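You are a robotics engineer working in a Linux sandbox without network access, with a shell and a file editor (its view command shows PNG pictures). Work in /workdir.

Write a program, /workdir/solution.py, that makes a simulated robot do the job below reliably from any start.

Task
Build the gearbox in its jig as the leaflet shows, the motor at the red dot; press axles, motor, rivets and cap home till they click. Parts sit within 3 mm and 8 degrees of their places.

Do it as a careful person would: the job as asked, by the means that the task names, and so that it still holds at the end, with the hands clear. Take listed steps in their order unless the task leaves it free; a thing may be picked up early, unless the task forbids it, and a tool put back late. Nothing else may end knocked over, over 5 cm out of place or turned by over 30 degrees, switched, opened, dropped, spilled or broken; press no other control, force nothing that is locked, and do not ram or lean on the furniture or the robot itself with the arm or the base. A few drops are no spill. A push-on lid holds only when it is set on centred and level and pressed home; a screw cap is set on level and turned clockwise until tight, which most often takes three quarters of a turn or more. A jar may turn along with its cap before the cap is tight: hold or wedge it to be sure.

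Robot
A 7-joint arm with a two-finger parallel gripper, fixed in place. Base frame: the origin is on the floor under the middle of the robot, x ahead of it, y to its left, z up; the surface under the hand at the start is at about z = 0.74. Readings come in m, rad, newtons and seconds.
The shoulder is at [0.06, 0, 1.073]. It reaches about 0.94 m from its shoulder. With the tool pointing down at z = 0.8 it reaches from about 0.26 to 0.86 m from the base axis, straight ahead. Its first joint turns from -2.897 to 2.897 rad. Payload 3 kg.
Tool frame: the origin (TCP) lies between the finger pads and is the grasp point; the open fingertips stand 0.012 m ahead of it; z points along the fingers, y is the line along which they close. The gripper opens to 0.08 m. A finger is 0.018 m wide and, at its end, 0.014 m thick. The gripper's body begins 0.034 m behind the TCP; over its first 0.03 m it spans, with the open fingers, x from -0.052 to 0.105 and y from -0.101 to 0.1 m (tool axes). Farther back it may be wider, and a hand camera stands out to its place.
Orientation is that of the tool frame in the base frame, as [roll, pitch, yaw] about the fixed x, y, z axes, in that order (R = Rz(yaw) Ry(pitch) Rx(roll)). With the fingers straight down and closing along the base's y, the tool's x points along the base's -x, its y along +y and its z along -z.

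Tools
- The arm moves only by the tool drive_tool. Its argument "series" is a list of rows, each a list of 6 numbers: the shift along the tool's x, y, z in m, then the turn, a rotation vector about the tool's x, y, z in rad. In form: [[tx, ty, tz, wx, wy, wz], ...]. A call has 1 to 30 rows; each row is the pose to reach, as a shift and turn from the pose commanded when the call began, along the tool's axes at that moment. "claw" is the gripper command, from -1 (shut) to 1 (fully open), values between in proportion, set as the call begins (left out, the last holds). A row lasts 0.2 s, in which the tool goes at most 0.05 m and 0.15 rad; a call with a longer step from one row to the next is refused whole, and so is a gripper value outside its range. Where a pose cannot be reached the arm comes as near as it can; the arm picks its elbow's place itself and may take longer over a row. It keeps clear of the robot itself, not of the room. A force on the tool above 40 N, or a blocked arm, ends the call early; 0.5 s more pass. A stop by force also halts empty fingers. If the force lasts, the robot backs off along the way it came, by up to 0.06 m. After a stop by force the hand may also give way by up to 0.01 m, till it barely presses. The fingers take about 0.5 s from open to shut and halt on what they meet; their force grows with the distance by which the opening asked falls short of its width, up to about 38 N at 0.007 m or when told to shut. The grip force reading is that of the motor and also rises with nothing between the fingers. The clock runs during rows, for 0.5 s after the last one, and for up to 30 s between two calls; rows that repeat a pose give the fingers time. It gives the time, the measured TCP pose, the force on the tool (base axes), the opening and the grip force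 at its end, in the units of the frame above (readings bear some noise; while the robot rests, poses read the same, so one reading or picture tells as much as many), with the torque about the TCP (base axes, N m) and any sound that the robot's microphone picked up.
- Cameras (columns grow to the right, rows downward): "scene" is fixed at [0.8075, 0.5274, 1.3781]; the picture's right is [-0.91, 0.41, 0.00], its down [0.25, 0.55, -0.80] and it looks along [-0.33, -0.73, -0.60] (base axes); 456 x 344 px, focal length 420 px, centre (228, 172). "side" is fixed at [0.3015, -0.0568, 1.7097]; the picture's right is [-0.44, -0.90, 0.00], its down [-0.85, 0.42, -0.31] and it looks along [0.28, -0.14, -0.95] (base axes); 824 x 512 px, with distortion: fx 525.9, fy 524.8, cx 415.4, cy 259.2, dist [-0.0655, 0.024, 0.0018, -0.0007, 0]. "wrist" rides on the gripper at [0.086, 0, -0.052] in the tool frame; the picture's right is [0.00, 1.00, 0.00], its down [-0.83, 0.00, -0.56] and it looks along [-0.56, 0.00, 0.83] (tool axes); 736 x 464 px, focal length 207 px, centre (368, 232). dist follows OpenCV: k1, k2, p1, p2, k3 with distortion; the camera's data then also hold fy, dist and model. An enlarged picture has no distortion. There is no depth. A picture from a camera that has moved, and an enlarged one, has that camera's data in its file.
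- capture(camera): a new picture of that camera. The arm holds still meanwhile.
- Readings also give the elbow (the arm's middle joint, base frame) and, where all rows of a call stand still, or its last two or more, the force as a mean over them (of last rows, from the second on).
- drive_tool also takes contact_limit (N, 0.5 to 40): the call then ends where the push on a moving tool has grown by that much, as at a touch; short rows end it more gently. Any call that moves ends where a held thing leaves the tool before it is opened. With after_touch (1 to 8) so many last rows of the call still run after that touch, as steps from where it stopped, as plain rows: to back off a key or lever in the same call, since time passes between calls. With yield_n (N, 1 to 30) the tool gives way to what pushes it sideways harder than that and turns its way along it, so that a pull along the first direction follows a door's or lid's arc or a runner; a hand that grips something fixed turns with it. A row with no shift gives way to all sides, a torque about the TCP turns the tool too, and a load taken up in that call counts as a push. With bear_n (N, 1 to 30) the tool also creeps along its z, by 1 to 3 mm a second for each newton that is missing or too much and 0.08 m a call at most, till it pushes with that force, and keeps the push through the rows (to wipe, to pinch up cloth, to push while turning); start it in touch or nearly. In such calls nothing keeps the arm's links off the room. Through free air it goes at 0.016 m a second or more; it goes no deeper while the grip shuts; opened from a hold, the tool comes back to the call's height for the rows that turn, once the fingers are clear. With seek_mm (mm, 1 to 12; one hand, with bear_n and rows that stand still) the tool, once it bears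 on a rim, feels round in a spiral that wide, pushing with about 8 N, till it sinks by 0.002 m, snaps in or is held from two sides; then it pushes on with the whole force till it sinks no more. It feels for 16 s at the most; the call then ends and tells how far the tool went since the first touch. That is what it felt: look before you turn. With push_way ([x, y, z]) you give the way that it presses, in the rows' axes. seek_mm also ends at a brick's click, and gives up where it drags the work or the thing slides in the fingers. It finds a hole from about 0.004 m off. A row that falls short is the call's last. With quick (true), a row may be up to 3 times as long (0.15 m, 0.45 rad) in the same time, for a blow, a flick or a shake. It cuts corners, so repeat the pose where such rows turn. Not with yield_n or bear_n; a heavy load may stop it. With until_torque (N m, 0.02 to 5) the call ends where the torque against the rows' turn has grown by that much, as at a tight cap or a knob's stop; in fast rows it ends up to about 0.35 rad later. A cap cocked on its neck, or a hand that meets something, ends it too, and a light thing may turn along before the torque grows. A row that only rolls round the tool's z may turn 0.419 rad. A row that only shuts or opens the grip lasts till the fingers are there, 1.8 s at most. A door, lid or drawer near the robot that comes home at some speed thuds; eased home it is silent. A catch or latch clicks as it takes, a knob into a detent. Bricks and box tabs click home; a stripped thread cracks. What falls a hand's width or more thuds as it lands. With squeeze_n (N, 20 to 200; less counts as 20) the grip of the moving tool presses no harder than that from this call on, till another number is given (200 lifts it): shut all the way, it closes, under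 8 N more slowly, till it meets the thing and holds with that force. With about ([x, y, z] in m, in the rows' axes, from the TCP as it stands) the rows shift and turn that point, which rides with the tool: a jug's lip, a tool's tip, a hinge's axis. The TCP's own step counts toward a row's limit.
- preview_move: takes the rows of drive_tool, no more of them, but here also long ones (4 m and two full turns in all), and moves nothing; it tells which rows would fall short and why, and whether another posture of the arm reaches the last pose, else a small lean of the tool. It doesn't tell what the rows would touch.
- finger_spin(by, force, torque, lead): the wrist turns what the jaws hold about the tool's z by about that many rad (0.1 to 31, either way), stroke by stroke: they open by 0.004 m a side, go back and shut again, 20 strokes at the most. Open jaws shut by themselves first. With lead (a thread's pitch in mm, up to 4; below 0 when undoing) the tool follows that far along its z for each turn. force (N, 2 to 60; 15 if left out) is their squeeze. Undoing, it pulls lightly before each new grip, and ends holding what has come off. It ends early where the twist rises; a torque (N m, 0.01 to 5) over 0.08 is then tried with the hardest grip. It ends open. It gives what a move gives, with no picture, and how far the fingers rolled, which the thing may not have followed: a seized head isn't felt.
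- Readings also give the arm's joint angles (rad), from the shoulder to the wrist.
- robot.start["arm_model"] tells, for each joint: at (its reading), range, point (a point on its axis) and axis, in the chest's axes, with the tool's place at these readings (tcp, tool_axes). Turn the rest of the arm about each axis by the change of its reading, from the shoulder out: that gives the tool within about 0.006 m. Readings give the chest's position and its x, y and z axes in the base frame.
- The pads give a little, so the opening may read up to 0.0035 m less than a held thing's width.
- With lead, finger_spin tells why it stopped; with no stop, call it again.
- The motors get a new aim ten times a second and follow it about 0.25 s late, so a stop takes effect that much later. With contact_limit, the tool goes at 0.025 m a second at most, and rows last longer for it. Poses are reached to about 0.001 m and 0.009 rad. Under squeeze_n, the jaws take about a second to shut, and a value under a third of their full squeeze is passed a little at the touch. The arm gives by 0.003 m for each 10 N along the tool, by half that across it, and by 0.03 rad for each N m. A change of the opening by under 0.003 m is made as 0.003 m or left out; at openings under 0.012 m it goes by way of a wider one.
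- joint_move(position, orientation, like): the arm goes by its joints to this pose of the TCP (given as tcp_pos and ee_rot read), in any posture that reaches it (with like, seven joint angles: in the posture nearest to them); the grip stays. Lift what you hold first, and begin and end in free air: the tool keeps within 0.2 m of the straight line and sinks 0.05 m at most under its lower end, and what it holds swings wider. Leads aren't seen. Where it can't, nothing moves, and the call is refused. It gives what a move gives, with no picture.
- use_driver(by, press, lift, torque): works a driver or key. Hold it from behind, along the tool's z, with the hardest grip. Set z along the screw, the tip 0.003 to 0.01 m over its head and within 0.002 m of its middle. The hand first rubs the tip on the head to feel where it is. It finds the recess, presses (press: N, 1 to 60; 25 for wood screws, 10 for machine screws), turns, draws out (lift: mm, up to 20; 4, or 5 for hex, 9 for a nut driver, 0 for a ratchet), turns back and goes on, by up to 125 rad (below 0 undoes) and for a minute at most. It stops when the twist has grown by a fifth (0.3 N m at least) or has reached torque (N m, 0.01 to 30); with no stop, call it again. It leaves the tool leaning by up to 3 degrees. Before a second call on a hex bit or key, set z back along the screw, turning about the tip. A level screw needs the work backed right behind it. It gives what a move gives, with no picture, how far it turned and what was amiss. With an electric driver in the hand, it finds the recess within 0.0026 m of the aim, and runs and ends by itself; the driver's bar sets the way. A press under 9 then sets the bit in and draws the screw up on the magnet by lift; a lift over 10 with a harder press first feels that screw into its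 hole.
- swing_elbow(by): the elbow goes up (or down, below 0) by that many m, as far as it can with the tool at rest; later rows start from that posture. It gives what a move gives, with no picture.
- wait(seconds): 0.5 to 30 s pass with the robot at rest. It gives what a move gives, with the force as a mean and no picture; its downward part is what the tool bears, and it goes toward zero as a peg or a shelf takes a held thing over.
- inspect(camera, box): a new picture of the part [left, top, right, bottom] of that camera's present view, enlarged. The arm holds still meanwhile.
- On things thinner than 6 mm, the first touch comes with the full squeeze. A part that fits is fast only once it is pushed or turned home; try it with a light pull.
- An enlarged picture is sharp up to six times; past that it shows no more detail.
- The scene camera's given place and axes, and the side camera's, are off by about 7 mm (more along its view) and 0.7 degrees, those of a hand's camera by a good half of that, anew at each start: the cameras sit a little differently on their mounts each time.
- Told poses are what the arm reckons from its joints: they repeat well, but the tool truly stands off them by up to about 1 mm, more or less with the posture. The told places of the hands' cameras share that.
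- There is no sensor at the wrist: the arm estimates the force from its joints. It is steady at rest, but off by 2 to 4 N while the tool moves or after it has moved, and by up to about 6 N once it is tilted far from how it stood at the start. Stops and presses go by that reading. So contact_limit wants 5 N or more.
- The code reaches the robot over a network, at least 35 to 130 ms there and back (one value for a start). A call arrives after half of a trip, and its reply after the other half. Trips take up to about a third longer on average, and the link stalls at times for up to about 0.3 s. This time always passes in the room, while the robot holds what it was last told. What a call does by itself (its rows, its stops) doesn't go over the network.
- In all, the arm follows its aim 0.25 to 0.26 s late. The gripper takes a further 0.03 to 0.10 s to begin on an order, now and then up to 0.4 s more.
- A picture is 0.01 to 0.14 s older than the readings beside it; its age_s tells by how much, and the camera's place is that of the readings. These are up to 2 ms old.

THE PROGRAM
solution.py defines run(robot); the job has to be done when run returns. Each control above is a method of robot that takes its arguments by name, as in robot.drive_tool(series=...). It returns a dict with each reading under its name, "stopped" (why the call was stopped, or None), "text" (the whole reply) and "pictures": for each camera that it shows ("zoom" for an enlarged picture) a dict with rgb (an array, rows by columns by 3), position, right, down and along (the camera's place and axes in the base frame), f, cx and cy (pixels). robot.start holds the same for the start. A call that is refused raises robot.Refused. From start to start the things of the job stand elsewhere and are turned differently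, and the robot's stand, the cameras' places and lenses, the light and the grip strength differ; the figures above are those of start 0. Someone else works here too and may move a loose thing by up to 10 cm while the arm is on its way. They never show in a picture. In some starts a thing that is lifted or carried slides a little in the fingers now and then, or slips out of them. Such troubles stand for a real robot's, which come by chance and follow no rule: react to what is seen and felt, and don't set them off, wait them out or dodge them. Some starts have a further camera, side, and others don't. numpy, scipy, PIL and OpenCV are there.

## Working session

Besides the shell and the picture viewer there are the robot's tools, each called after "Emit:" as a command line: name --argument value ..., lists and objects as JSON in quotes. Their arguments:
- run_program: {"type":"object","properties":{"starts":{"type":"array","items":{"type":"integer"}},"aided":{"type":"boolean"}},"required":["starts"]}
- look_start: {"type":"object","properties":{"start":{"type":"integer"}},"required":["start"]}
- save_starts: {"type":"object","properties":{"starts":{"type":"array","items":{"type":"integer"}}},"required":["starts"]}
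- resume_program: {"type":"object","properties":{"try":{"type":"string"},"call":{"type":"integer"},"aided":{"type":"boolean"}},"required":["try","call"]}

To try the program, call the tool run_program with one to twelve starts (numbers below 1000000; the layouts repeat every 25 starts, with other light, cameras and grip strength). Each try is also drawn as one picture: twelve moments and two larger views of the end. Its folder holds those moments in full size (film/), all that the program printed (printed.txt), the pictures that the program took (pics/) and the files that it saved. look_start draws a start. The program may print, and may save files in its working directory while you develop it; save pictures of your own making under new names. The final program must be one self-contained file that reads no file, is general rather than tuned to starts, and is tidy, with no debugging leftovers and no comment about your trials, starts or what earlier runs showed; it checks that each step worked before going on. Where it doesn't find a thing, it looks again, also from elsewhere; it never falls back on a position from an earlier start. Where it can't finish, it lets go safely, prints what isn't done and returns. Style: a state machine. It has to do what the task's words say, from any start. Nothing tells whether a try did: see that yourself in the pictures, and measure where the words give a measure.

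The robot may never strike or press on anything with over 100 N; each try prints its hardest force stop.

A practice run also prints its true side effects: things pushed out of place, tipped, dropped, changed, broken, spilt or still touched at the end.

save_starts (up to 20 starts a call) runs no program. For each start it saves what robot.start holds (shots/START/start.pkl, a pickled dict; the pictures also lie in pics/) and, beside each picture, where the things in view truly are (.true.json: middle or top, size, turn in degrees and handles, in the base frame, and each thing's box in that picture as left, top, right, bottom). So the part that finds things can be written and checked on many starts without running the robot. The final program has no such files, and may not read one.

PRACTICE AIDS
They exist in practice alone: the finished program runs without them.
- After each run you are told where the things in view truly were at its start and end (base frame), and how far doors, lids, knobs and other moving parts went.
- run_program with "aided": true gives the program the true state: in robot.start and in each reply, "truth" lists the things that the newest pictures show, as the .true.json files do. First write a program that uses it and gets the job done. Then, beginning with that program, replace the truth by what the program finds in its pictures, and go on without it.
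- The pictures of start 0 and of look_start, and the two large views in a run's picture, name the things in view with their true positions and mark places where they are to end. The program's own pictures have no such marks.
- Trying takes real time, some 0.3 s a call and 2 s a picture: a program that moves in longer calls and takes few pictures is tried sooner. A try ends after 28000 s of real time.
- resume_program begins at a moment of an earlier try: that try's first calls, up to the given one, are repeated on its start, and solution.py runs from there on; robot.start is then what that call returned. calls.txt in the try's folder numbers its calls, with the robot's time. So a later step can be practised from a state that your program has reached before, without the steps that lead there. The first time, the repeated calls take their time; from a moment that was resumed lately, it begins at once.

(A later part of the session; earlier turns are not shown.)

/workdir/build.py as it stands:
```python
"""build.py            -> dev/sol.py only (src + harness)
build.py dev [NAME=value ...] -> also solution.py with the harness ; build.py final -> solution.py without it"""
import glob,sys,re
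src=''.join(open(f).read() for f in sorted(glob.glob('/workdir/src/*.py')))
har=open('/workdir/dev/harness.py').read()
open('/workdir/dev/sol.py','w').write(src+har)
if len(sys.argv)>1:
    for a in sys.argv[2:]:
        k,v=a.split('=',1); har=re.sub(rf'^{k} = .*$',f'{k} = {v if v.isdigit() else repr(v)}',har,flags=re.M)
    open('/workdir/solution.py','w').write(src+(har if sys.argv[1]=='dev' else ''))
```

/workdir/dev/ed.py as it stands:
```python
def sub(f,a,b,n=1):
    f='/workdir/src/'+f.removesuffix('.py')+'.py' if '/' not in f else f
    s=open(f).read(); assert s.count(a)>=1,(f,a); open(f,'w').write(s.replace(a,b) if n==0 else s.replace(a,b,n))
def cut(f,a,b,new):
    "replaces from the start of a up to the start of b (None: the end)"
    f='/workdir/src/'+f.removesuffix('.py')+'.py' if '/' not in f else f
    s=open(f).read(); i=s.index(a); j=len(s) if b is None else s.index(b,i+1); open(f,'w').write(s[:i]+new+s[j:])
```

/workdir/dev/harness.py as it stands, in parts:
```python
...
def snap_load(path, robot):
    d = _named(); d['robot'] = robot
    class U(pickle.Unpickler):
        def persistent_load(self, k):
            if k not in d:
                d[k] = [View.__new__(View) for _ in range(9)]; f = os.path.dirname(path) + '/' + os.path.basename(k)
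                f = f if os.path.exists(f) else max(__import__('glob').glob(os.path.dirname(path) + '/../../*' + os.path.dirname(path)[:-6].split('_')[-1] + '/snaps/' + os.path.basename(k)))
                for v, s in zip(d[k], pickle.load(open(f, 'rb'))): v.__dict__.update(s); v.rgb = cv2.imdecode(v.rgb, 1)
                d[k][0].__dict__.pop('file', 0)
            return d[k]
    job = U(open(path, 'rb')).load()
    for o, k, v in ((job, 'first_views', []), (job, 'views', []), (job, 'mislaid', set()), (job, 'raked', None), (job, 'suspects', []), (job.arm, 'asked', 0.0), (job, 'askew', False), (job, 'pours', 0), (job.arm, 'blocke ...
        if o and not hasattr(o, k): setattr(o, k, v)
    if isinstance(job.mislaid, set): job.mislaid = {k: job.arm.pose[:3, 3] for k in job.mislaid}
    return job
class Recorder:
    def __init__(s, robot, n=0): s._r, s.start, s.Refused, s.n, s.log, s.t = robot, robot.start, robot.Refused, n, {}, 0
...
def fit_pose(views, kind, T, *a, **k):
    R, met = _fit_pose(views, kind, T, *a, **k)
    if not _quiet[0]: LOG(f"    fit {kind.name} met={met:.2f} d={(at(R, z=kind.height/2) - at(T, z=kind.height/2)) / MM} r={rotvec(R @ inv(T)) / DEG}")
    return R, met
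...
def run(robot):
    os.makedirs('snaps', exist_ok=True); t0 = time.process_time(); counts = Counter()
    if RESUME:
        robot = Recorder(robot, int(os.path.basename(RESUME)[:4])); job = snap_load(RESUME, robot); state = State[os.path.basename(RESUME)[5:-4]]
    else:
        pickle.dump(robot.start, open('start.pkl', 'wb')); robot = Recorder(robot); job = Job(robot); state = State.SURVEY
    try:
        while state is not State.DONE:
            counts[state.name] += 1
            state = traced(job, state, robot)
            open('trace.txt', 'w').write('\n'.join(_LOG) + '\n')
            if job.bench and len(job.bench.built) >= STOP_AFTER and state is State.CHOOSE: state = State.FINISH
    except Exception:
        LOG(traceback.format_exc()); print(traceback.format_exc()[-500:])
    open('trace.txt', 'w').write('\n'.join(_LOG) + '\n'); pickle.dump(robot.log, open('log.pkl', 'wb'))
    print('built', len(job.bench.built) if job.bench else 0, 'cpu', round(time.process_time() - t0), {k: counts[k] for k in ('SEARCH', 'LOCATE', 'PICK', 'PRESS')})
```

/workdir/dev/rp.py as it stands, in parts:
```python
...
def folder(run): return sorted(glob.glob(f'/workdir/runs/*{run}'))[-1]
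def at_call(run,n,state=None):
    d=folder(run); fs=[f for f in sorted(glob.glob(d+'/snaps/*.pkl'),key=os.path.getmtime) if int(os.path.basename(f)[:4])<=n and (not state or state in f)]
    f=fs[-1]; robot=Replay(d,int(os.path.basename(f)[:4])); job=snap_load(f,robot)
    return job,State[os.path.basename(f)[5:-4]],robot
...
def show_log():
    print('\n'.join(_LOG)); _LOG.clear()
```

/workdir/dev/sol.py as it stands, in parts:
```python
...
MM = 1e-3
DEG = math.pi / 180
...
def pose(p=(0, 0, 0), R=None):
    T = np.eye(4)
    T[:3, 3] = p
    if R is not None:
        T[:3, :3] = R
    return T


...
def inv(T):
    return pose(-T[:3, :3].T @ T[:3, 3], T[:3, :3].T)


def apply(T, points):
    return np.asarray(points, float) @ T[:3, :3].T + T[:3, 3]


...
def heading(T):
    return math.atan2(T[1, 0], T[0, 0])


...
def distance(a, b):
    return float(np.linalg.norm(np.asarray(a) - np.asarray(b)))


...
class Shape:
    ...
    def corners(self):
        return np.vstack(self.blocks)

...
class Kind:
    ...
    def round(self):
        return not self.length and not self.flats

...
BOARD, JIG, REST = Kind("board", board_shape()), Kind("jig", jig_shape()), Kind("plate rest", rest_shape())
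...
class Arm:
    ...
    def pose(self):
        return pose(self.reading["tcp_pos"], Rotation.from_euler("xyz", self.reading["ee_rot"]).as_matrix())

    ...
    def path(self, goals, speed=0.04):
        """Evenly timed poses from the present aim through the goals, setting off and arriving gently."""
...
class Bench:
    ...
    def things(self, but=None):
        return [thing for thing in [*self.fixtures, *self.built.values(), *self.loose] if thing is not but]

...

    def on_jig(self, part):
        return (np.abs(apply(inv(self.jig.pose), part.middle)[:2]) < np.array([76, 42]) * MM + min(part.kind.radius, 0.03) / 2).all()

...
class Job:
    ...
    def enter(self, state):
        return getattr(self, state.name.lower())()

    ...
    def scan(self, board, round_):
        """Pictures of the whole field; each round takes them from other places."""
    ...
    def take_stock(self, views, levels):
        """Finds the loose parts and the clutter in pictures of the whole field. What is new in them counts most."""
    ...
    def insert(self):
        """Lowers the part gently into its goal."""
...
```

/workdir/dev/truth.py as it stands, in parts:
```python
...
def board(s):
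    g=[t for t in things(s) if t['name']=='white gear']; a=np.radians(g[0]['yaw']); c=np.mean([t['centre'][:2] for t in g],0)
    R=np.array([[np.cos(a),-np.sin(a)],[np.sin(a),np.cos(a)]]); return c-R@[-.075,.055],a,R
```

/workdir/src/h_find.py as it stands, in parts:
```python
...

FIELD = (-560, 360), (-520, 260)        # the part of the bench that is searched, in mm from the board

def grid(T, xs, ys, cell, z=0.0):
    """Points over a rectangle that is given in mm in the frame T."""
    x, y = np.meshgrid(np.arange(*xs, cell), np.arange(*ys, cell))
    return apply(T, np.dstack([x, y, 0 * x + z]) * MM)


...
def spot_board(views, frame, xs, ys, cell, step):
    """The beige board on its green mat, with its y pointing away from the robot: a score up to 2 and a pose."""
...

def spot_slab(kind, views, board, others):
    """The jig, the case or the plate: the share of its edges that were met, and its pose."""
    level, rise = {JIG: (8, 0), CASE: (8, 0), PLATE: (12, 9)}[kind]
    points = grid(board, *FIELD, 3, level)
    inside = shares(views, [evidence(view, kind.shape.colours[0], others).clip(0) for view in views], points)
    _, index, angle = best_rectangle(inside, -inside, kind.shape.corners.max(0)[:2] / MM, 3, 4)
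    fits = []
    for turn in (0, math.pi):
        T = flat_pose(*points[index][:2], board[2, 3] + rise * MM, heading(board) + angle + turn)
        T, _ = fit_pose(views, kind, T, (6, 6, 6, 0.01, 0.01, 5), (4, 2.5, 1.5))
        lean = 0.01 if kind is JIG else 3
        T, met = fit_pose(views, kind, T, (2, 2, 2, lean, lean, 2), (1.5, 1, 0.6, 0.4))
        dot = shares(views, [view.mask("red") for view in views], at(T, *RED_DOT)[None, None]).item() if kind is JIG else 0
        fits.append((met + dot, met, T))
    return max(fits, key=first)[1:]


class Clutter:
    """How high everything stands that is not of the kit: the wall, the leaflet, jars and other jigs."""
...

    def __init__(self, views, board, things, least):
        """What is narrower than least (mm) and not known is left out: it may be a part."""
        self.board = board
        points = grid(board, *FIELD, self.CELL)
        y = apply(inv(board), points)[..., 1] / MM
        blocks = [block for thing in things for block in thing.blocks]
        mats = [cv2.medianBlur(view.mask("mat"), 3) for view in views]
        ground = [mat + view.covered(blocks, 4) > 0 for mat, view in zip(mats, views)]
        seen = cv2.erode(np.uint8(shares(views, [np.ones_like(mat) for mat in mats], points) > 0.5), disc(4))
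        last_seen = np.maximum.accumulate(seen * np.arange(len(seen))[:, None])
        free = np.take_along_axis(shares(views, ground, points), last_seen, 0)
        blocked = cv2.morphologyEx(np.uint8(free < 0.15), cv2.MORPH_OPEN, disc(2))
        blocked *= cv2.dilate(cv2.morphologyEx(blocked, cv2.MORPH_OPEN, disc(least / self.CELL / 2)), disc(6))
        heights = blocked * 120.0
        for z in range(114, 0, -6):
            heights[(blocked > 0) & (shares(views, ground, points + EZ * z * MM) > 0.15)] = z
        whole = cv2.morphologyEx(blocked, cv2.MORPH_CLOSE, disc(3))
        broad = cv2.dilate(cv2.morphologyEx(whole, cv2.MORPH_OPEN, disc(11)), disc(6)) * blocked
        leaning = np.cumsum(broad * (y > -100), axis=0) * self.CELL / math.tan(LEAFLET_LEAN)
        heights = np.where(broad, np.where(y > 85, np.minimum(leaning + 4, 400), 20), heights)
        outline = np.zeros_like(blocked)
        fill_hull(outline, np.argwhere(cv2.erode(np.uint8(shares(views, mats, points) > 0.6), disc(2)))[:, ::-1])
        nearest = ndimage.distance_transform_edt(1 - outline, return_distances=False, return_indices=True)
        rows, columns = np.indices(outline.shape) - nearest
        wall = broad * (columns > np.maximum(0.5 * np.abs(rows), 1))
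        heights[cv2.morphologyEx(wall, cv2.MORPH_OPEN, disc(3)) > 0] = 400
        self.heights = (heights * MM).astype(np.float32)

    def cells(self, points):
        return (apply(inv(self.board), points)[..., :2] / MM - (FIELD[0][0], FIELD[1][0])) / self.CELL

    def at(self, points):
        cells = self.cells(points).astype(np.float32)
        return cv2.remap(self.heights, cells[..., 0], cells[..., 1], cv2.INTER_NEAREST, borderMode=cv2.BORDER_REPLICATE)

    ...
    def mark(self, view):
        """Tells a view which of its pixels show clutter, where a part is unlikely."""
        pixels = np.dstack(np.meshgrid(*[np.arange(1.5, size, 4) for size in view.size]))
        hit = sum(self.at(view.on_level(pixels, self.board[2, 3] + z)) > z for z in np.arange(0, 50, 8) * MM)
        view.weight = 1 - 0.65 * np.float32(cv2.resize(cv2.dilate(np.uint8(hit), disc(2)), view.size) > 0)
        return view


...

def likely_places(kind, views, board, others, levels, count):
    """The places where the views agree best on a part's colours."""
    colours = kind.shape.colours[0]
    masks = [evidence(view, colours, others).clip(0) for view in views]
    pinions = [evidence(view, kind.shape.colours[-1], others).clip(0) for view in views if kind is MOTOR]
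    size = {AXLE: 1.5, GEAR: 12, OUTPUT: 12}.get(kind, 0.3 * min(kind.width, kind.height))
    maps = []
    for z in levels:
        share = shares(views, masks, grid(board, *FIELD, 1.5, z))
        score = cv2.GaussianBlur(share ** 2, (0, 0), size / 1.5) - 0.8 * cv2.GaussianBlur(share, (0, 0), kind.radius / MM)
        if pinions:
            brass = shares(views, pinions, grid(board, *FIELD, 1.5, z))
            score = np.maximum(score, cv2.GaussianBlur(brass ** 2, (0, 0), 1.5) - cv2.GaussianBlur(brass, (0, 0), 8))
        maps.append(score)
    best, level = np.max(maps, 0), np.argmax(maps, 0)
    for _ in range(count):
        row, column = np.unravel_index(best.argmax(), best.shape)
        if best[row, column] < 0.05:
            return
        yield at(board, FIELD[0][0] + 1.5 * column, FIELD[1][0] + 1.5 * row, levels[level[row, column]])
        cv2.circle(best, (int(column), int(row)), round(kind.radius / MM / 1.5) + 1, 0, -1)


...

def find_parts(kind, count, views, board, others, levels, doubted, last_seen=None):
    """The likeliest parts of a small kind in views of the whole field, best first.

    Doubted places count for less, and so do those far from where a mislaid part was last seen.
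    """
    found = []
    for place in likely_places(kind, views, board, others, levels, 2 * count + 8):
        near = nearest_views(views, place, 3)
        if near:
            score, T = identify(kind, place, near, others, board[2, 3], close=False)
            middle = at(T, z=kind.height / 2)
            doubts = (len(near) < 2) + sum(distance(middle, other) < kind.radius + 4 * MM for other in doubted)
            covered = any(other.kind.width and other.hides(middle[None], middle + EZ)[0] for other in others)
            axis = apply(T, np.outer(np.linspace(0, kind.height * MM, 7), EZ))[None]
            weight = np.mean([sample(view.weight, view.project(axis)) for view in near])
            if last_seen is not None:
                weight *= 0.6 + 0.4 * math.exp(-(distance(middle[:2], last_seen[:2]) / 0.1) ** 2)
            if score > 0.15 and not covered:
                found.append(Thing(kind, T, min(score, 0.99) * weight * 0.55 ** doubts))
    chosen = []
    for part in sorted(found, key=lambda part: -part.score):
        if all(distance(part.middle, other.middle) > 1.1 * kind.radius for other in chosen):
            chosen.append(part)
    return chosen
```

View /workdir/m.png

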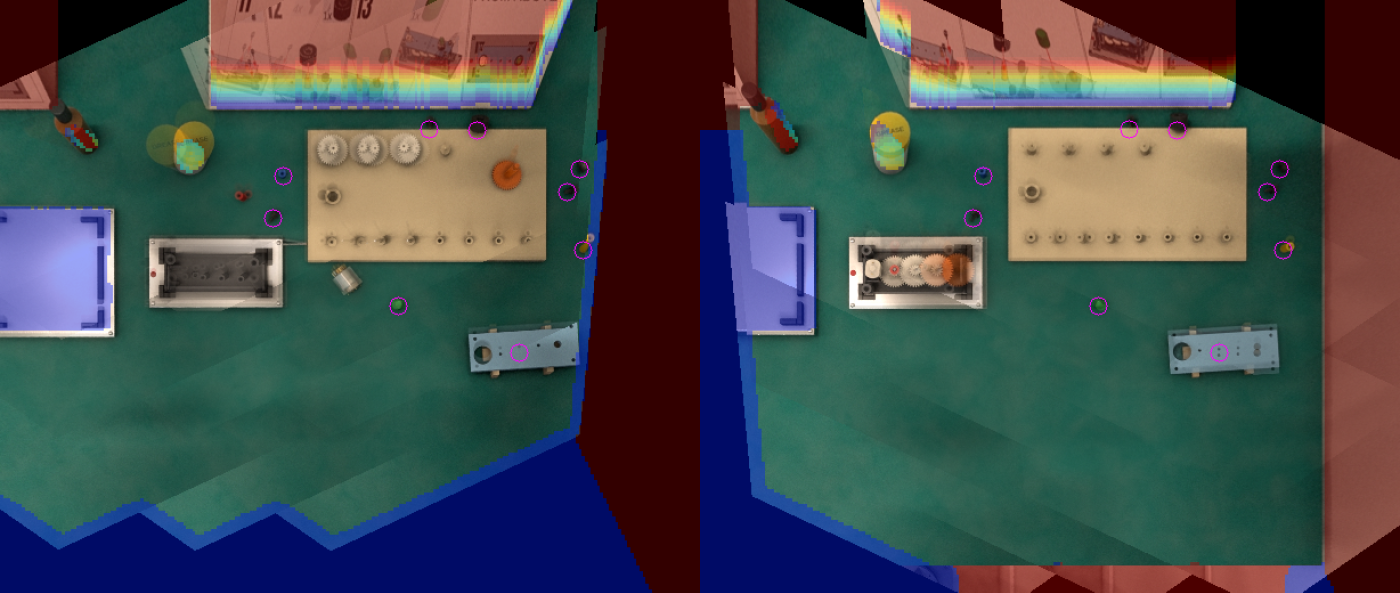

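```bash
cd /workdir && grep -n "board" src/i_bench.py src/j_job.py | cut -c1-190; sed -n '/def survey/,/views = self.scan(rough/p' src/j_job.py
```

```text
src/i_bench.py:27:# What holds a part upright on the board: the places, the height of the part's underside, the guided depth.
src/i_bench.py:60:    def __init__(self, joints, board, jig):
src/i_bench.py:61:        self.joints, self.board, self.jig = joints, board, jig
src/i_bench.py:62:        self.fixtures = [board, jig]
src/i_bench.py:71:        return self.board.pose[2, 3]
src/i_bench.py:91:        """What makes told poses true near the jig or the board, in the posture of these views."""
src/i_bench.py:130:        return self.relief(self.things(but), at(self.board.pose, -100, -130), 640, 4, (6, 14))
src/i_bench.py:179:        seats = [self.board.pose @ pose(np.r_[place, height] * MM) for place in places]
src/j_job.py:121:        bearing = arm.joints.bearing(at(bench.board.pose, -100, -200))
src/j_job.py:134:    def scan(self, board, round_):
src/j_job.py:137:        R = tool_axes(heading(board) + (90 + yaw) * DEG)
src/j_job.py:140:            place = at(board, x + dx, y + dy, 200) - R[:, 0] * 0.087
src/j_job.py:152:        bench, board = self.bench, self.bench.board.pose
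src/j_job.py:157:            met, T = spot_slab(kind, views, board, bench.things())
src/j_job.py:166:            bench.clutter = Clutter(views, board, bench.things(), least)
src/j_job.py:171:                parts = find_parts(kind, missing[kind], views, board, bench.things(), levels, doubted, self.mislaid.get(kind))
src/j_job.py:175:        bench.clutter = Clutter(views, board, bench.things(), 16)
src/j_job.py:219:        bench.clutter = Clutter(self.views, bench.board.pose, bench.things(), 16)
src/j_job.py:228:        """A close picture of some points on the jig or the board; also measures the error of told poses there."""
src/j_job.py:325:            score, rough = max((spot_board([view], flat_pose(0, 0, TABLE, 0), (-1000, 1000), (-1000, 1000), 10, 5)
src/j_job.py:339:        _, rough = spot_board(views, rough, (-260, 260), (-200, 200), 3, 2)
src/j_job.py:340:        board = Thing(BOARD, fit_pose(views, BOARD, rough, (5, 5, 3, 0.01, 0.01, 2), (4, 2.5, 1.5))[0])
src/j_job.py:341:        met = eyes.fit_turn(views, [board], (2, 1.2, 0.8, 0.5))
src/j_job.py:342:        eyes.balance(views, board)
src/j_job.py:343:        jig_met, T = spot_slab(JIG, views, board.pose, [board])
src/j_job.py:349:        eyes.fit_turn(views, [board, jig], (1, 0.6, 0.4, 0.3))
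src/j_job.py:350:        self.bench = Bench(arm.joints, board, jig)
src/j_job.py:351:        self.bench.loose = [Thing(AXLE, board.pose @ pose(np.r_[place, HOLDERS[AXLE][1]] * MM)) for place in AXLE_CUPS]
src/j_job.py:363:        self.take_stock(self.scan(self.bench.board.pose, self.tries["search"] - 1), (2, 7, 12, 18, 25, 33, 41, 50))
src/j_job.py:554:        met = self.find_in_hand(self.close_up(bench.jig if goal.name == "seat" else bench.board, points))
    def survey(self):
        """Finds the bench and how the camera sits on the hand, then every part."""
        arm, eyes = self.arm, self.eyes
        views = [View(picture) for picture in self.robot.start["pictures"].values()]
        for turn in (0, -50, 100, -150, 200):
            if turn:
                centre = pose(arm.joints.shoulder)
                arm.move(centre @ flat_pose(0, 0, 0, turn * DEG) @ inv(centre) @ arm.aim, rest=1)
                views = [View(self.robot.capture(camera=name)["pictures"][name]) for name in ("wrist", "scene")]
            score, rough = max((spot_board([view], flat_pose(0, 0, TABLE, 0), (-1000, 1000), (-1000, 1000), 10, 5)
                                for view in views), key=first)
            if score > 1.1:
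                break
        else:
            return State.FINISH
        views = self.scan(rough, self.tries["survey"])
```

```bash
cd /workdir && cat > /tmp/e3.py <<'EOF'
import sys; sys.path.insert(0,'/workdir/dev')
from ed import *
sub('h_find','''    def __init__(self, views, board, things, least):
        """What is narrower than least (mm) and not known is left out: it may be a part."""
        self.board = board
        points = grid(board, *FIELD, self.CELL)
        y = apply(inv(board), points)[..., 1] / MM''','''    def __init__(self, views, field, things, least, earlier=None):
        """What is narrower than least (mm) and not known is left out: it may be a part.

        Where the views don't reach, an earlier map holds on.
        """
        self.field = field
        points = grid(field, *FIELD, self.CELL)
        y = apply(inv(field), points)[..., 1] / MM''')
sub('h_find','''        self.heights = (heights * MM).astype(np.float32)
''','''        self.heights = np.float32(np.where(seen, heights * MM, earlier.heights) if earlier else heights * MM)
''')
sub('h_find','apply(inv(self.board), points)[..., :2] / MM','apply(inv(self.field), points)[..., :2] / MM')
sub('h_find','self.board[2, 3] + z','self.field[2, 3] + z')
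s=open('/workdir/src/h_find.py').read()
for a,b in (('def spot_slab(kind, views, board, others):','def spot_slab(kind, views, field, others):'),('points = grid(board, *FIELD, 3, level)','points = grid(field, *FIELD, 3, level)'),
  ('board[2, 3] + rise * MM, heading(board)','field[2, 3] + rise * MM, heading(field)'),('def likely_places(kind, views, board,','def likely_places(kind, views, field,'),
  ('grid(board, *FIELD, 1.5, z)','grid(field, *FIELD, 1.5, z)'),('yield at(board, FIELD','yield at(field, FIELD'),('def find_parts(kind, count, views, board,','def find_parts(kind, count, views, field,'),
  ('likely_places(kind, views, board, others','likely_places(kind, views, field, others'),('others, board[2, 3], close=False','others, field[2, 3], close=False'),
  ('in mm from the board','in mm from where the board first lay')):
    assert a in s,a; s=s.replace(a,b)
open('/workdir/src/h_find.py','w').write(s)
sub('i_bench','''        self.fixtures = [board, jig]
''','''        self.field = board.pose     # the frame in which the bench is searched
        self.fixtures = [board, jig]
''')
sub('i_bench','return self.board.pose[2, 3]','return self.field[2, 3]')
sub('i_bench','at(self.board.pose, -100, -130)','at(self.field, -100, -130)')
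sub('i_bench','''    def on_jig(self, part):''','''    def follow_board(self, views):
        """Finds the loose board anew; where it has been moved, what lies on it has gone along."""
        before, halves = self.board.pose, BOARD.shape.corners.max(0)[:2]
        _, rough = spot_board(views, self.field, (-260, 260), (-200, 200), 3, 2)
        rough[2, 3] = self.floor
        T, met = fit_pose(views, BOARD, rough, (5, 5, 0.01, 0.01, 0.01, 2), (4, 2.5, 1.5, 1))
        if met > 0.45 and max(distance(at(T, x), at(before, x)) for x in (-150, 150)) > 2.5 * MM:
            self.board.pose = T
            for part in self.loose:
                if (np.abs(apply(inv(before), part.middle)[:2]) < halves).all():
                    part.pose = T @ inv(before) @ part.pose

    def map_clutter(self, views, least=16):
        self.clutter = Clutter(views, self.field, self.things(), least, self.clutter)

    def on_jig(self, part):''')
sub('j_job','at(bench.board.pose, -100, -200)','at(bench.field, -100, -200)')
sub('j_job','def scan(self, board, round_):','def scan(self, field, round_):')
sub('j_job','heading(board) + (90','heading(field) + (90')
sub('j_job','at(board, x + dx','at(field, x + dx')
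sub('j_job','bench, board = self.bench, self.bench.board.pose','bench, field = self.bench, self.bench.field')
sub('j_job','spot_slab(kind, views, board, bench.things())','spot_slab(kind, views, field, bench.things())')
sub('j_job','bench.clutter = Clutter(views, board, bench.things(), least)','bench.map_clutter(views, least)')
sub('j_job','missing[kind], views, board, bench','missing[kind], views, field, bench')
sub('j_job','bench.clutter = Clutter(views, board, bench.things(), 16)','bench.map_clutter(views)')
sub('j_job','bench.clutter = Clutter(self.views, bench.board.pose, bench.things(), 16)','bench.map_clutter(self.views)')
sub('j_job','''        self.take_stock(self.scan(self.bench.board.pose, self.tries["search"] - 1), (2, 7, 12, 18, 25, 33, 41, 50))
''','''        views = self.scan(self.bench.field, self.tries["search"] - 1)
        self.bench.follow_board(views)
        self.take_stock(views, (2, 7, 12, 18, 25, 33, 41, 50))
''')
sub('/workdir/dev/harness.py',"    if isinstance(job.mislaid, set)","    if job.bench and not hasattr(job.bench, 'field'): job.bench.field = job.bench.clutter.field = job.bench.board.pose\n    if isinstance(job.mislaid, set)")
EOF
python /tmp/e3.py && python build.py && cat > dev/t92.py <<'EOF'
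from rp import *
for a in sys.argv[1:]:
    run,n=a.split(':'); job,st,robot=at_call(run,int(n),'CHOOSE'); b=job.bench; B=b.board.pose
    for v in job.views: v.hand=[]
    t=time.process_time(); b.follow_board(job.views); print(a,round(time.process_time()-t,1),(inv(B)@b.board.pose)[:3,3]/MM,heading(inv(B)@b.board.pose)/DEG); show_log()
EOF
cd dev && python -u t92.py 037_start204:439 037_start204:457 037_start204:475 037_start204:679 037_start204:802 037_start204:836 037_start209:138 037_start209:241
```

```text
037_start204:439 0.9 [0. 0. 0.] 4.8007864254852886e-15
    fit board met=0.76 d=[-1.145 -0.087  0.006] r=[ 0.015  0.021 -0.033]
037_start204:457 0.8 [0. 0. 0.] 4.8007864254852886e-15
    fit board met=0.77 d=[-1.176 -0.027  0.017] r=[ 0.02   0.041 -0.002]
037_start204:475 0.8 [0. 0. 0.] 4.8007864254852886e-15
    fit board met=0.73 d=[-0.708 -0.085  0.018] r=[0.003 0.024 0.004]
037_start204:679 0.8 [0. 0. 0.] 4.8007864254852886e-15
    fit board met=0.77 d=[-1.118 -0.02   0.007] r=[-0.002  0.015  0.052]
037_start204:802 0.7 [-66.025  -2.118   0.009] -13.194568564597153
    fit board met=0.45 d=[-0.808  0.643  0.012] r=[ 0.011 -0.002  0.805]
037_start204:836 0.8 [-64.751  -3.31    0.015] -13.315920362828969
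    fit board met=0.48 d=[-0.753 -1.101  0.017] r=[-0.004  0.003 -1.316]
037_start209:138 0.8 [0. 0. 0.] -1.4670120306903087e-17
    fit board met=0.79 d=[-1.01   0.51   0.008] r=[ 0.004  0.013 -0.025]
037_start209:241 0.8 [0. 0. 0.] -1.4670120306903087e-17
    fit board met=0.78 d=[-0.825  1.05   0.005] r=[0.016 0.01  0.016]
```

```bash
cd /workdir && python - <<'EOF'
import sys; sys.path.insert(0,'/workdir/dev')
from ed import *
sub('i_bench','if met > 0.45 and max(distance(at(T, x)','if met > 0.4 and max(distance(at(T, x)')
sub('/workdir/dev/harness.py',"'cpu', round(time.process_time() - t0),","'cpu', round(time.process_time() - t0), 'MB', __import__('resource').getrusage(0).ru_maxrss // 1024,")
EOF
python build.py && python build.py dev && du -sh runs && df -h /workdir | tail -1
```

```text
7.9G	runs
/dev/vda        252G  9.6G   72G  12% /
```

Emit:
run_program --starts '[306,310,312,313,314,316]'

```text
start 306: the program ran to its end; ended at 1186 s after 646 calls; force stops 0; side effects: none; picture: runs/041_start306/film.png
truly, at the start (base frame, m): grey gear case middle [0.435, 0.009, 0.757], turned -18.0 degrees; white gear middle [0.775, -0.052, 0.758], turned -90.0 degrees; white gear middle [0.775, -0.102, 0.758], turned -90.0 degrees; white gear middle [0.775, -0.152, 0.758], turned -90.0 degrees; orange output gear middle [0.775, -0.202, 0.77], turned -90.0 degrees; long red sleeve middle [0.739, -0.057, 0.754], turned -73.0 degrees; middle yellow sleeve middle [0.521, -0.327, 0.746], turned -129.0 degrees; short blue sleeve middle [0.542, -0.038, 0.744], turned -16.0 degrees; blue top plate middle [0.583, -0.271, 0.75], turned -91.0 degrees; black feed roller middle [0.792, -0.301, 0.752], turned 94.0 degrees; small motor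 middle [0.696, 0.023, 0.748], turned -124.0 degrees; black push rivet middle [0.641, -0.243, 0.751], turned -77.0 degrees; black push rivet middle [0.587, -0.146, 0.745], turned 50.0 degrees; black push rivet middle [0.826, -0.144, 0.745], turned -138.0 degrees; black push rivet middle [0.765, 0.056, 0.745], turned -110.0 degrees; green shaft cap middle [0.4, -0.134, 0.744], turned 111.0 degrees
truly, at the end (base frame, m): grey gear case middle [0.62, 0.098, 0.765], turned -90.0 degrees; white gear middle [0.62, 0.128, 0.762], turned -42.0 degrees; white gear middle [0.62, 0.104, 0.766], turned -32.0 degrees; white gear middle [0.62, 0.08, 0.77], turned -30.0 degrees; orange output gear middle [0.62, 0.056, 0.786], turned -76.0 degrees; long red sleeve middle [0.62, 0.128, 0.773], turned -149.0 degrees; middle yellow sleeve middle [0.62, 0.104, 0.775], turned -22.0 degrees; short blue sleeve middle [0.62, 0.08, 0.777], turned 42.0 degrees; blue top plate middle [0.62, 0.098, 0.783], turned -90.0 degrees; black feed roller middle [0.62, 0.056, 0.791], turned 109.0 degrees; steel axle middle [0.62, 0.08, 0.769], turned -30.0 degrees; small motor middle [0.62, 0.151, 0.772], turned -90.0 degrees; black push rivet middle [0.599, 0.037, 0.784], turned -101.0 degrees; black push rivet middle [0.641, 0.158, 0.784], turned 20.0 degrees; black push rivet middle [0.599, 0.158, 0.784], turned 15.0 degrees; black push rivet middle [0.641, 0.037, 0.784], turned -16.0 degrees
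The gearbox is built.
built 20 cpu 217 MB 1492 {'SEARCH': 1, 'LOCATE': 27, 'PICK': 31, 'PRESS': 10}

start 310: the program did not end by itself; ended at 251 s after 129 calls; force stops 0; side effects: none; picture: runs/041_start310/film.png
truly, at the start (base frame, m): grey gear case middle [0.9, 0.278, 0.757], turned 50.0 degrees; white gear middle [0.656, 0.511, 0.758], turned -45.0 degrees; white gear middle [0.691, 0.476, 0.758], turned -45.0 degrees; white gear middle [0.727, 0.44, 0.758], turned -45.0 degrees; orange output gear middle [0.745, 0.355, 0.762], turned 40.0 degrees; long red sleeve middle [0.56, 0.538, 0.748], turned 144.0 degrees; middle yellow sleeve middle [0.495, 0.197, 0.746], turned 33.0 degrees; short blue sleeve middle [0.502, 0.372, 0.744], turned 133.0 degrees; blue top plate middle [0.655, 0.181, 0.75], turned -22.0 degrees; black feed roller middle [0.55, 0.311, 0.746], turned -81.0 degrees; small motor middle [0.54, 0.503, 0.748], turned 44.0 degrees; black push rivet middle [0.596, 0.6, 0.745], turned 25.0 degrees; black push rivet middle [0.774, 0.316, 0.751], turned -36.0 degrees; black push rivet middle [0.599, 0.362, 0.746], turned -99.0 degrees; black push rivet middle [0.493, 0.589, 0.745], turned -123.0 degrees; green shaft cap middle [0.803, 0.284, 0.75], turned -153.0 degrees
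truly, at the end (base frame, m): grey gear case middle [0.44, 0.508, 0.765], turned -45.0 degrees; white gear middle [0.656, 0.511, 0.758], turned -45.0 degrees; white gear middle [0.691, 0.476, 0.758], turned -45.0 degrees; white gear middle [0.727, 0.44, 0.758], turned -45.0 degrees; orange output gear middle [0.745, 0.355, 0.762], turned 40.0 degrees; long red sleeve middle [0.56, 0.538, 0.748], turned 144.0 degrees; middle yellow sleeve middle [0.495, 0.197, 0.746], turned 33.0 degrees; short blue sleeve middle [0.502, 0.372, 0.744], turned 133.0 degrees; blue top plate middle [0.655, 0.181, 0.75], turned -22.0 degrees; black feed roller middle [0.55, 0.311, 0.746], turned -81.0 degrees; steel axle middle [0.575, 0.432, 0.762], turned -45.0 degrees; steel axle middle [0.601, 0.406, 0.762], turned -45.0 degrees; steel axle middle [0.626, 0.381, 0.762], turned -45.0 degrees; steel axle middle [0.652, 0.355, 0.762], turned -45.0 degrees; small motor middle [0.54, 0.503, 0.748], turned 44.0 degrees; black push rivet middle [0.596, 0.6, 0.745], turned 25.0 degrees

start 312: the program ran to its end; ended at 1287 s after 723 calls; force stops 0; side effects: none; picture: runs/041_start312/film.png
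truly, at the start (base frame, m): grey gear case middle [0.449, -0.096, 0.757], turned 165.0 degrees; white gear middle [0.775, -0.002, 0.758], turned -90.0 degrees; white gear middle [0.775, -0.052, 0.758], turned -90.0 degrees; white gear middle [0.775, -0.102, 0.758], turned -90.0 degrees; orange output gear middle [0.775, -0.152, 0.77], turned -90.0 degrees; long red sleeve middle [0.673, -0.325, 0.748], turned 163.0 degrees; middle yellow sleeve middle [0.818, -0.194, 0.745], turned 92.0 degrees; short blue sleeve middle [0.549, -0.12, 0.744], turned -145.0 degrees; blue top plate middle [0.574, -0.241, 0.75], turned -95.0 degrees; black feed roller middle [0.708, -0.21, 0.752], turned -124.0 degrees; small motor middle [0.728, 0.017, 0.754], turned 49.0 degrees; black push rivet middle [0.718, -0.351, 0.745], turned -167.0 degrees; black push rivet middle [0.639, -0.081, 0.751], turned -97.0 degrees; black push rivet middle [0.511, -0.283, 0.745], turned 75.0 degrees; green shaft cap middle [0.571, -0.074, 0.744], turned -26.0 degrees; grease pot middle [0.77, 0.183, 0.761], turned -78.0 degrees
truly, at the end (base frame, m): grey gear case middle [0.62, 0.148, 0.765], turned -90.0 degrees; white gear middle [0.619, 0.177, 0.762], turned -46.0 degrees; white gear middle [0.62, 0.153, 0.766], turned -45.0 degrees; white gear middle [0.619, 0.13, 0.77], turned -30.0 degrees; orange output gear middle [0.62, 0.105, 0.786], turned -60.0 degrees; long red sleeve middle [0.62, 0.178, 0.773], turned -27.0 degrees; middle yellow sleeve middle [0.62, 0.153, 0.775], turned 59.0 degrees; blue top plate middle [0.62, 0.147, 0.783], turned -90.0 degrees; black feed roller middle [0.62, 0.105, 0.791], turned -109.0 degrees; steel axle middle [0.62, 0.13, 0.769], turned -45.0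 degrees; small motor middle [0.62, 0.201, 0.772], turned -90.0 degrees; black push rivet middle [0.641, 0.087, 0.784], turned 105.0 degrees; black push rivet middle [0.641, 0.208, 0.784], turned 0.0 degrees; black push rivet middle [0.599, 0.087, 0.784], turned -105.0 degrees; black push rivet middle [0.599, 0.208, 0.784], turned 135.0 degrees; green shaft cap middle [0.62, 0.105, 0.802], turned 5.0 degrees
The gearbox is built.
built 20 cpu 221 MB 1505 {'SEARCH': 2, 'LOCATE': 30, 'PICK': 34, 'PRESS': 10}

start 313: the program ran to its end; ended at 1372 s after 752 calls; force stops 0; side effects: none; picture: runs/041_start313/film.png
truly, at the start (base frame, m): grey gear case middle [0.492, -0.022, 0.757], turned -171.0 degrees; white gear middle [0.775, -0.002, 0.758], turned -90.0 degrees; white gear middle [0.775, -0.052, 0.758], turned -90.0 degrees; white gear middle [0.775, -0.102, 0.758], turned -90.0 degrees; orange output gear middle [0.735, -0.2, 0.762], turned 76.0 degrees; long red sleeve middle [0.718, -0.314, 0.748], turned 137.0 degrees; middle yellow sleeve middle [0.593, -0.051, 0.746], turned 87.0 degrees; short blue sleeve middle [0.722, 0.182, 0.744], turned 72.0 degrees; blue top plate middle [0.57, -0.223, 0.75], turned -90.0 degrees; black feed roller middle [0.765, -0.335, 0.746], turned 61.0 degrees; small motor middle [0.625, 0.011, 0.751], turned 180.0 degrees; black push rivet middle [0.54, -0.322, 0.745], turned 143.0 degrees; black push rivet middle [0.551, -0.108, 0.745], turned 13.0 degrees; black push rivet middle [0.413, -0.099, 0.745], turned 60.0 degrees; black push rivet middle [0.849, -0.286, 0.745], turned -130.0 degrees; green shaft cap middle [0.684, -0.352, 0.744], turned 163.0 degrees
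truly, at the end (base frame, m): grey gear case middle [0.62, 0.148, 0.765], turned -90.0 degrees; white gear middle [0.621, 0.178, 0.762], turned -46.0 degrees; white gear middle [0.62, 0.154, 0.766], turned -45.0 degrees; white gear middle [0.62, 0.13, 0.77], turned -34.0 degrees; orange output gear middle [0.62, 0.106, 0.786], turned 128.0 degrees; long red sleeve middle [0.62, 0.178, 0.773], turned -38.0 degrees; middle yellow sleeve middle [0.62, 0.154, 0.775], turned 135.0 degrees; short blue sleeve middle [0.62, 0.13, 0.777], turned -23.0 degrees; blue top plate middle [0.621, 0.147, 0.783], turned -90.0 degrees; black feed roller middle [0.621, 0.106, 0.791], turned 166.0 degrees; steel axle middle [0.62, 0.13, 0.769], turned -45.0 degrees; small motor middle [0.62, 0.201, 0.772], turned 87.0 degrees; black push rivet middle [0.641, 0.208, 0.784], turned 76.0 degrees; black push rivet middle [0.599, 0.087, 0.784], turned -115.0 degrees; black push rivet middle [0.641, 0.087, 0.784], turned -95.0 degrees; black push rivet middle [0.599, 0.208, 0.784], turned 106.0 degrees
The gearbox is built.
built 20 cpu 288 MB 1505 {'SEARCH': 5, 'LOCATE': 32, 'PICK': 35, 'PRESS': 10}

start 314: the program ran to its end; ended at 1078 s after 608 calls; force stops 0; side effects: none; picture: runs/041_start314/film.png
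truly, at the start (base frame, m): grey gear case middle [0.417, -0.069, 0.757], turned -84.0 degrees; white gear middle [0.775, -0.152, 0.758], turned -90.0 degrees; white gear middle [0.775, -0.202, 0.758], turned -90.0 degrees; white gear middle [0.775, -0.252, 0.758], turned -90.0 degrees; orange output gear middle [0.741, -0.402, 0.762], turned -123.0 degrees; long red sleeve middle [0.768, -0.468, 0.748], turned -105.0 degrees; middle yellow sleeve middle [0.635, -0.444, 0.746], turned 20.0 degrees; short blue sleeve middle [0.712, -0.014, 0.744], turned 98.0 degrees; blue top plate middle [0.57, -0.372, 0.75], turned -90.0 degrees; black feed roller middle [0.705, -0.489, 0.746], turned -144.0 degrees; small motor middle [0.718, -0.152, 0.766], turned -90.0 degrees; black push rivet middle [0.611, -0.391, 0.745], turned -90.0 degrees; black push rivet middle [0.779, -0.36, 0.751], turned -162.0 degrees; black push rivet middle [0.721, -0.065, 0.745], turned 164.0 degrees; black push rivet middle [0.485, -0.219, 0.745], turned -87.0 degrees; green shaft cap middle [0.665, -0.112, 0.747], turned 9.0 degrees
truly, at the end (base frame, m): grey gear case middle [0.62, -0.002, 0.765], turned -90.0 degrees; white gear middle [0.62, 0.028, 0.762], turned -32.0 degrees; white gear middle [0.621, 0.004, 0.766], turned -31.0 degrees; white gear middle [0.62, -0.02, 0.77], turned -121.0 degrees; orange output gear middle [0.621, -0.044, 0.786], turned -101.0 degrees; long red sleeve middle [0.62, 0.028, 0.773], turned 15.0 degrees; middle yellow sleeve middle [0.621, 0.004, 0.775], turned 154.0 degrees; short blue sleeve middle [0.62, -0.02, 0.777], turned -131.0 degrees; blue top plate middle [0.621, -0.002, 0.783], turned -90.0 degrees; black feed roller middle [0.621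, -0.044, 0.791], turned -59.0 degrees; steel axle middle [0.62, -0.02, 0.769], turned -120.0 degrees; small motor middle [0.62, 0.051, 0.772], turned 91.0 degrees; black push rivet middle [0.641, -0.063, 0.784], turned -77.0 degrees; black push rivet middle [0.599, -0.063, 0.784], turned -135.0 degrees; black push rivet middle [0.599, 0.058, 0.784], turned -180.0 degrees; black push rivet middle [0.641, 0.058, 0.784], turned 5.0 degrees
The gearbox is built.
built 20 cpu 193 MB 1466 {'SEARCH': 0, 'LOCATE': 26, 'PICK': 30, 'PRESS': 10}

start 316: the program ran to its end; ended at 1361 s after 741 calls; force stops 1, the hardest at 40 N; side effects: none; picture: runs/041_start316/film.png
truly, at the start (base frame, m): grey gear case middle [0.486, -0.154, 0.757], turned 85.0 degrees; white gear middle [0.775, -0.102, 0.758], turned -90.0 degrees; white gear middle [0.775, -0.152, 0.758], turned -90.0 degrees; white gear middle [0.775, -0.202, 0.758], turned -90.0 degrees; orange output gear middle [0.723, -0.238, 0.762], turned 85.0 degrees; long red sleeve middle [0.646, -0.419, 0.748], turned -94.0 degrees; middle yellow sleeve middle [0.68, -0.413, 0.746], turned 163.0 degrees; short blue sleeve middle [0.442, -0.385, 0.744], turned 60.0 degrees; blue top plate middle [0.559, -0.357, 0.75], turned -97.0 degrees; black feed roller middle [0.572, -0.096, 0.746], turned 67.0 degrees; small motor middle [0.625, -0.071, 0.749], turned -13.0 degrees; black push rivet middle [0.715, -0.334, 0.751], turned 99.0 degrees; black push rivet middle [0.769, -0.01, 0.745], turned -106.0 degrees; black push rivet middle [0.724, -0.421, 0.745], turned -134.0 degrees; black push rivet middle [0.742, -0.318, 0.751], turned 151.0 degrees; green shaft cap middle [0.784, -0.452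, 0.744], turned 121.0 degrees
truly, at the end (base frame, m): grey gear case middle [0.62, 0.048, 0.765], turned -90.0 degrees; white gear middle [0.62, 0.078, 0.762], turned -31.0 degrees; white gear middle [0.62, 0.054, 0.766], turned -31.0 degrees; white gear middle [0.62, 0.03, 0.77], turned -31.0 degrees; orange output gear middle [0.62, 0.006, 0.786], turned 101.0 degrees; long red sleeve middle [0.62, 0.078, 0.773], turned 58.0 degrees; middle yellow sleeve middle [0.621, 0.054, 0.775], turned -79.0 degrees; short blue sleeve middle [0.62, 0.03, 0.777], turned 170.0 degrees; blue top plate middle [0.621, 0.047, 0.783], turned -90.0 degrees; black feed roller middle [0.62, 0.006, 0.791], turned 56.0 degrees; steel axle middle [0.62, 0.03, 0.769], turned -30.0 degrees; small motor middle [0.62, 0.101, 0.772], turned -90.0 degrees; black push rivet middle [0.641, -0.013, 0.784], turned -75.0 degrees; black push rivet middle [0.599, 0.108, 0.784], turned 180.0 degrees; black push rivet middle [0.641, 0.108, 0.784], turned 150.0 degrees; black push rivet middle [0.599, -0.013, 0.784], turned 165.0 degrees
The gearbox is built.
built 20 cpu 371 MB 1480 {'SEARCH': 2, 'LOCATE': 31, 'PICK': 34, 'PRESS': 10}
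```

```bash
cd /workdir; tail -5 runs/041_start310/trace.txt | cut -c1-200; tail -3 runs/041_start310/calls.txt | cut -c1-200; cat runs/041_start310/printed.txt | tail; dmesg 2>/dev/null | tail -5; free -m; cat /sys/fs/cgroup/memory.max /sys/fs/cgroup/memory.events /sys/fs/cgroup/memory.peak 2>/dev/null; ps aux --sort=-rss | head -5 | cut -c1-200
```

```text
    register met=0.86 d=[-0.4   1.01 -0.49] r=0.01
    fit case met=0.76 d=[-0.04  0.1  -0.16] r=[-0.06 -0.   -0.08]
[125] CHOOSE->LOCATE axle b=[-126.   -58.    22.5] t0 q3=0.23 cpu=0.0 t=245
[125] LOCATE->PLAN axle b=[-125.86  -58.33   23.02] t0 q3=0.48 cpu=1.6 t=251
    identify axle score=0.70 d=[-0.13 -0.33  0.52] tilt=0
127 248.8 s inspect
128 250.8 s drive_tool
129 250.9 s inspect
               total        used        free      shared  buff/cache   available
Mem:            3984         380        3090          13         761        3604
Swap:              0           0           0
USER       PID %CPU %MEM    VSZ   RSS TTY      STAT START   TIME COMMAND
root         1  0.4  0.3  67280 15276 ?        S<Ll 01:39   2:52 /process_api --firecracker-init --addr 0.0.0.0:2024 --max-ws-buffer-size 32768 --block-local-connections --log-vsock-port 5002 --contro
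agent    12928  0.0  0.1   7112  4204 ?        R    13:27   0:00 ps aux --sort=-rss
agent    12930  0.0  0.0   7696  3328 ?        S    13:27   0:00 cut -c1-200
```

```bash
cd /workdir/dev && cat > t93.py <<'EOF'
"t93.py run [from to]: peak memory and cpu of each state"
from rp import *
import tracemalloc,resource
d=folder(sys.argv[1]); lo,hi=(int(x) for x in sys.argv[2:4]); tracemalloc.start()
for f in sorted(glob.glob(d+'/snaps/*.pkl'),key=os.path.getmtime):
    n=int(os.path.basename(f)[:4]); name=os.path.basename(f)[5:-4]
    if not lo<=n<=hi: continue
    job,st,robot=at_call(sys.argv[1],n,name); tracemalloc.reset_peak(); base=tracemalloc.get_traced_memory()[0]; t=time.process_time()
    try: job.enter(st)
    except Exception as e: print('stopped',repr(e))
    peak=(tracemalloc.get_traced_memory()[1]-base)/1e6
    if peak>60: print(n,name,job.part and job.part.kind.name,round(peak),'MB',round(time.process_time()-t,1),'s rss',resource.getrusage(0).ru_maxrss//1024)
EOF
timeout 550 python -u t93.py 041_start314 0 130
```

```text
0 SURVEY None 142 MB 26.9 s rss 260
26 PLAN case 531 MB 4.1 s rss 676
42 LOCATE axle 77 MB 5.1 s rss 676
46 PLAN axle 1362 MB 4.1 s rss 1442
68 LOCATE axle 77 MB 4.9 s rss 1442
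72 PLAN axle 1343 MB 4.0 s rss 1442
91 LOCATE axle 77 MB 5.1 s rss 1442
95 PLAN axle 1293 MB 4.2 s rss 1442
118 LOCATE axle 77 MB 5.8 s rss 1442
122 PLAN axle 1254 MB 4.0 s rss 1442
```

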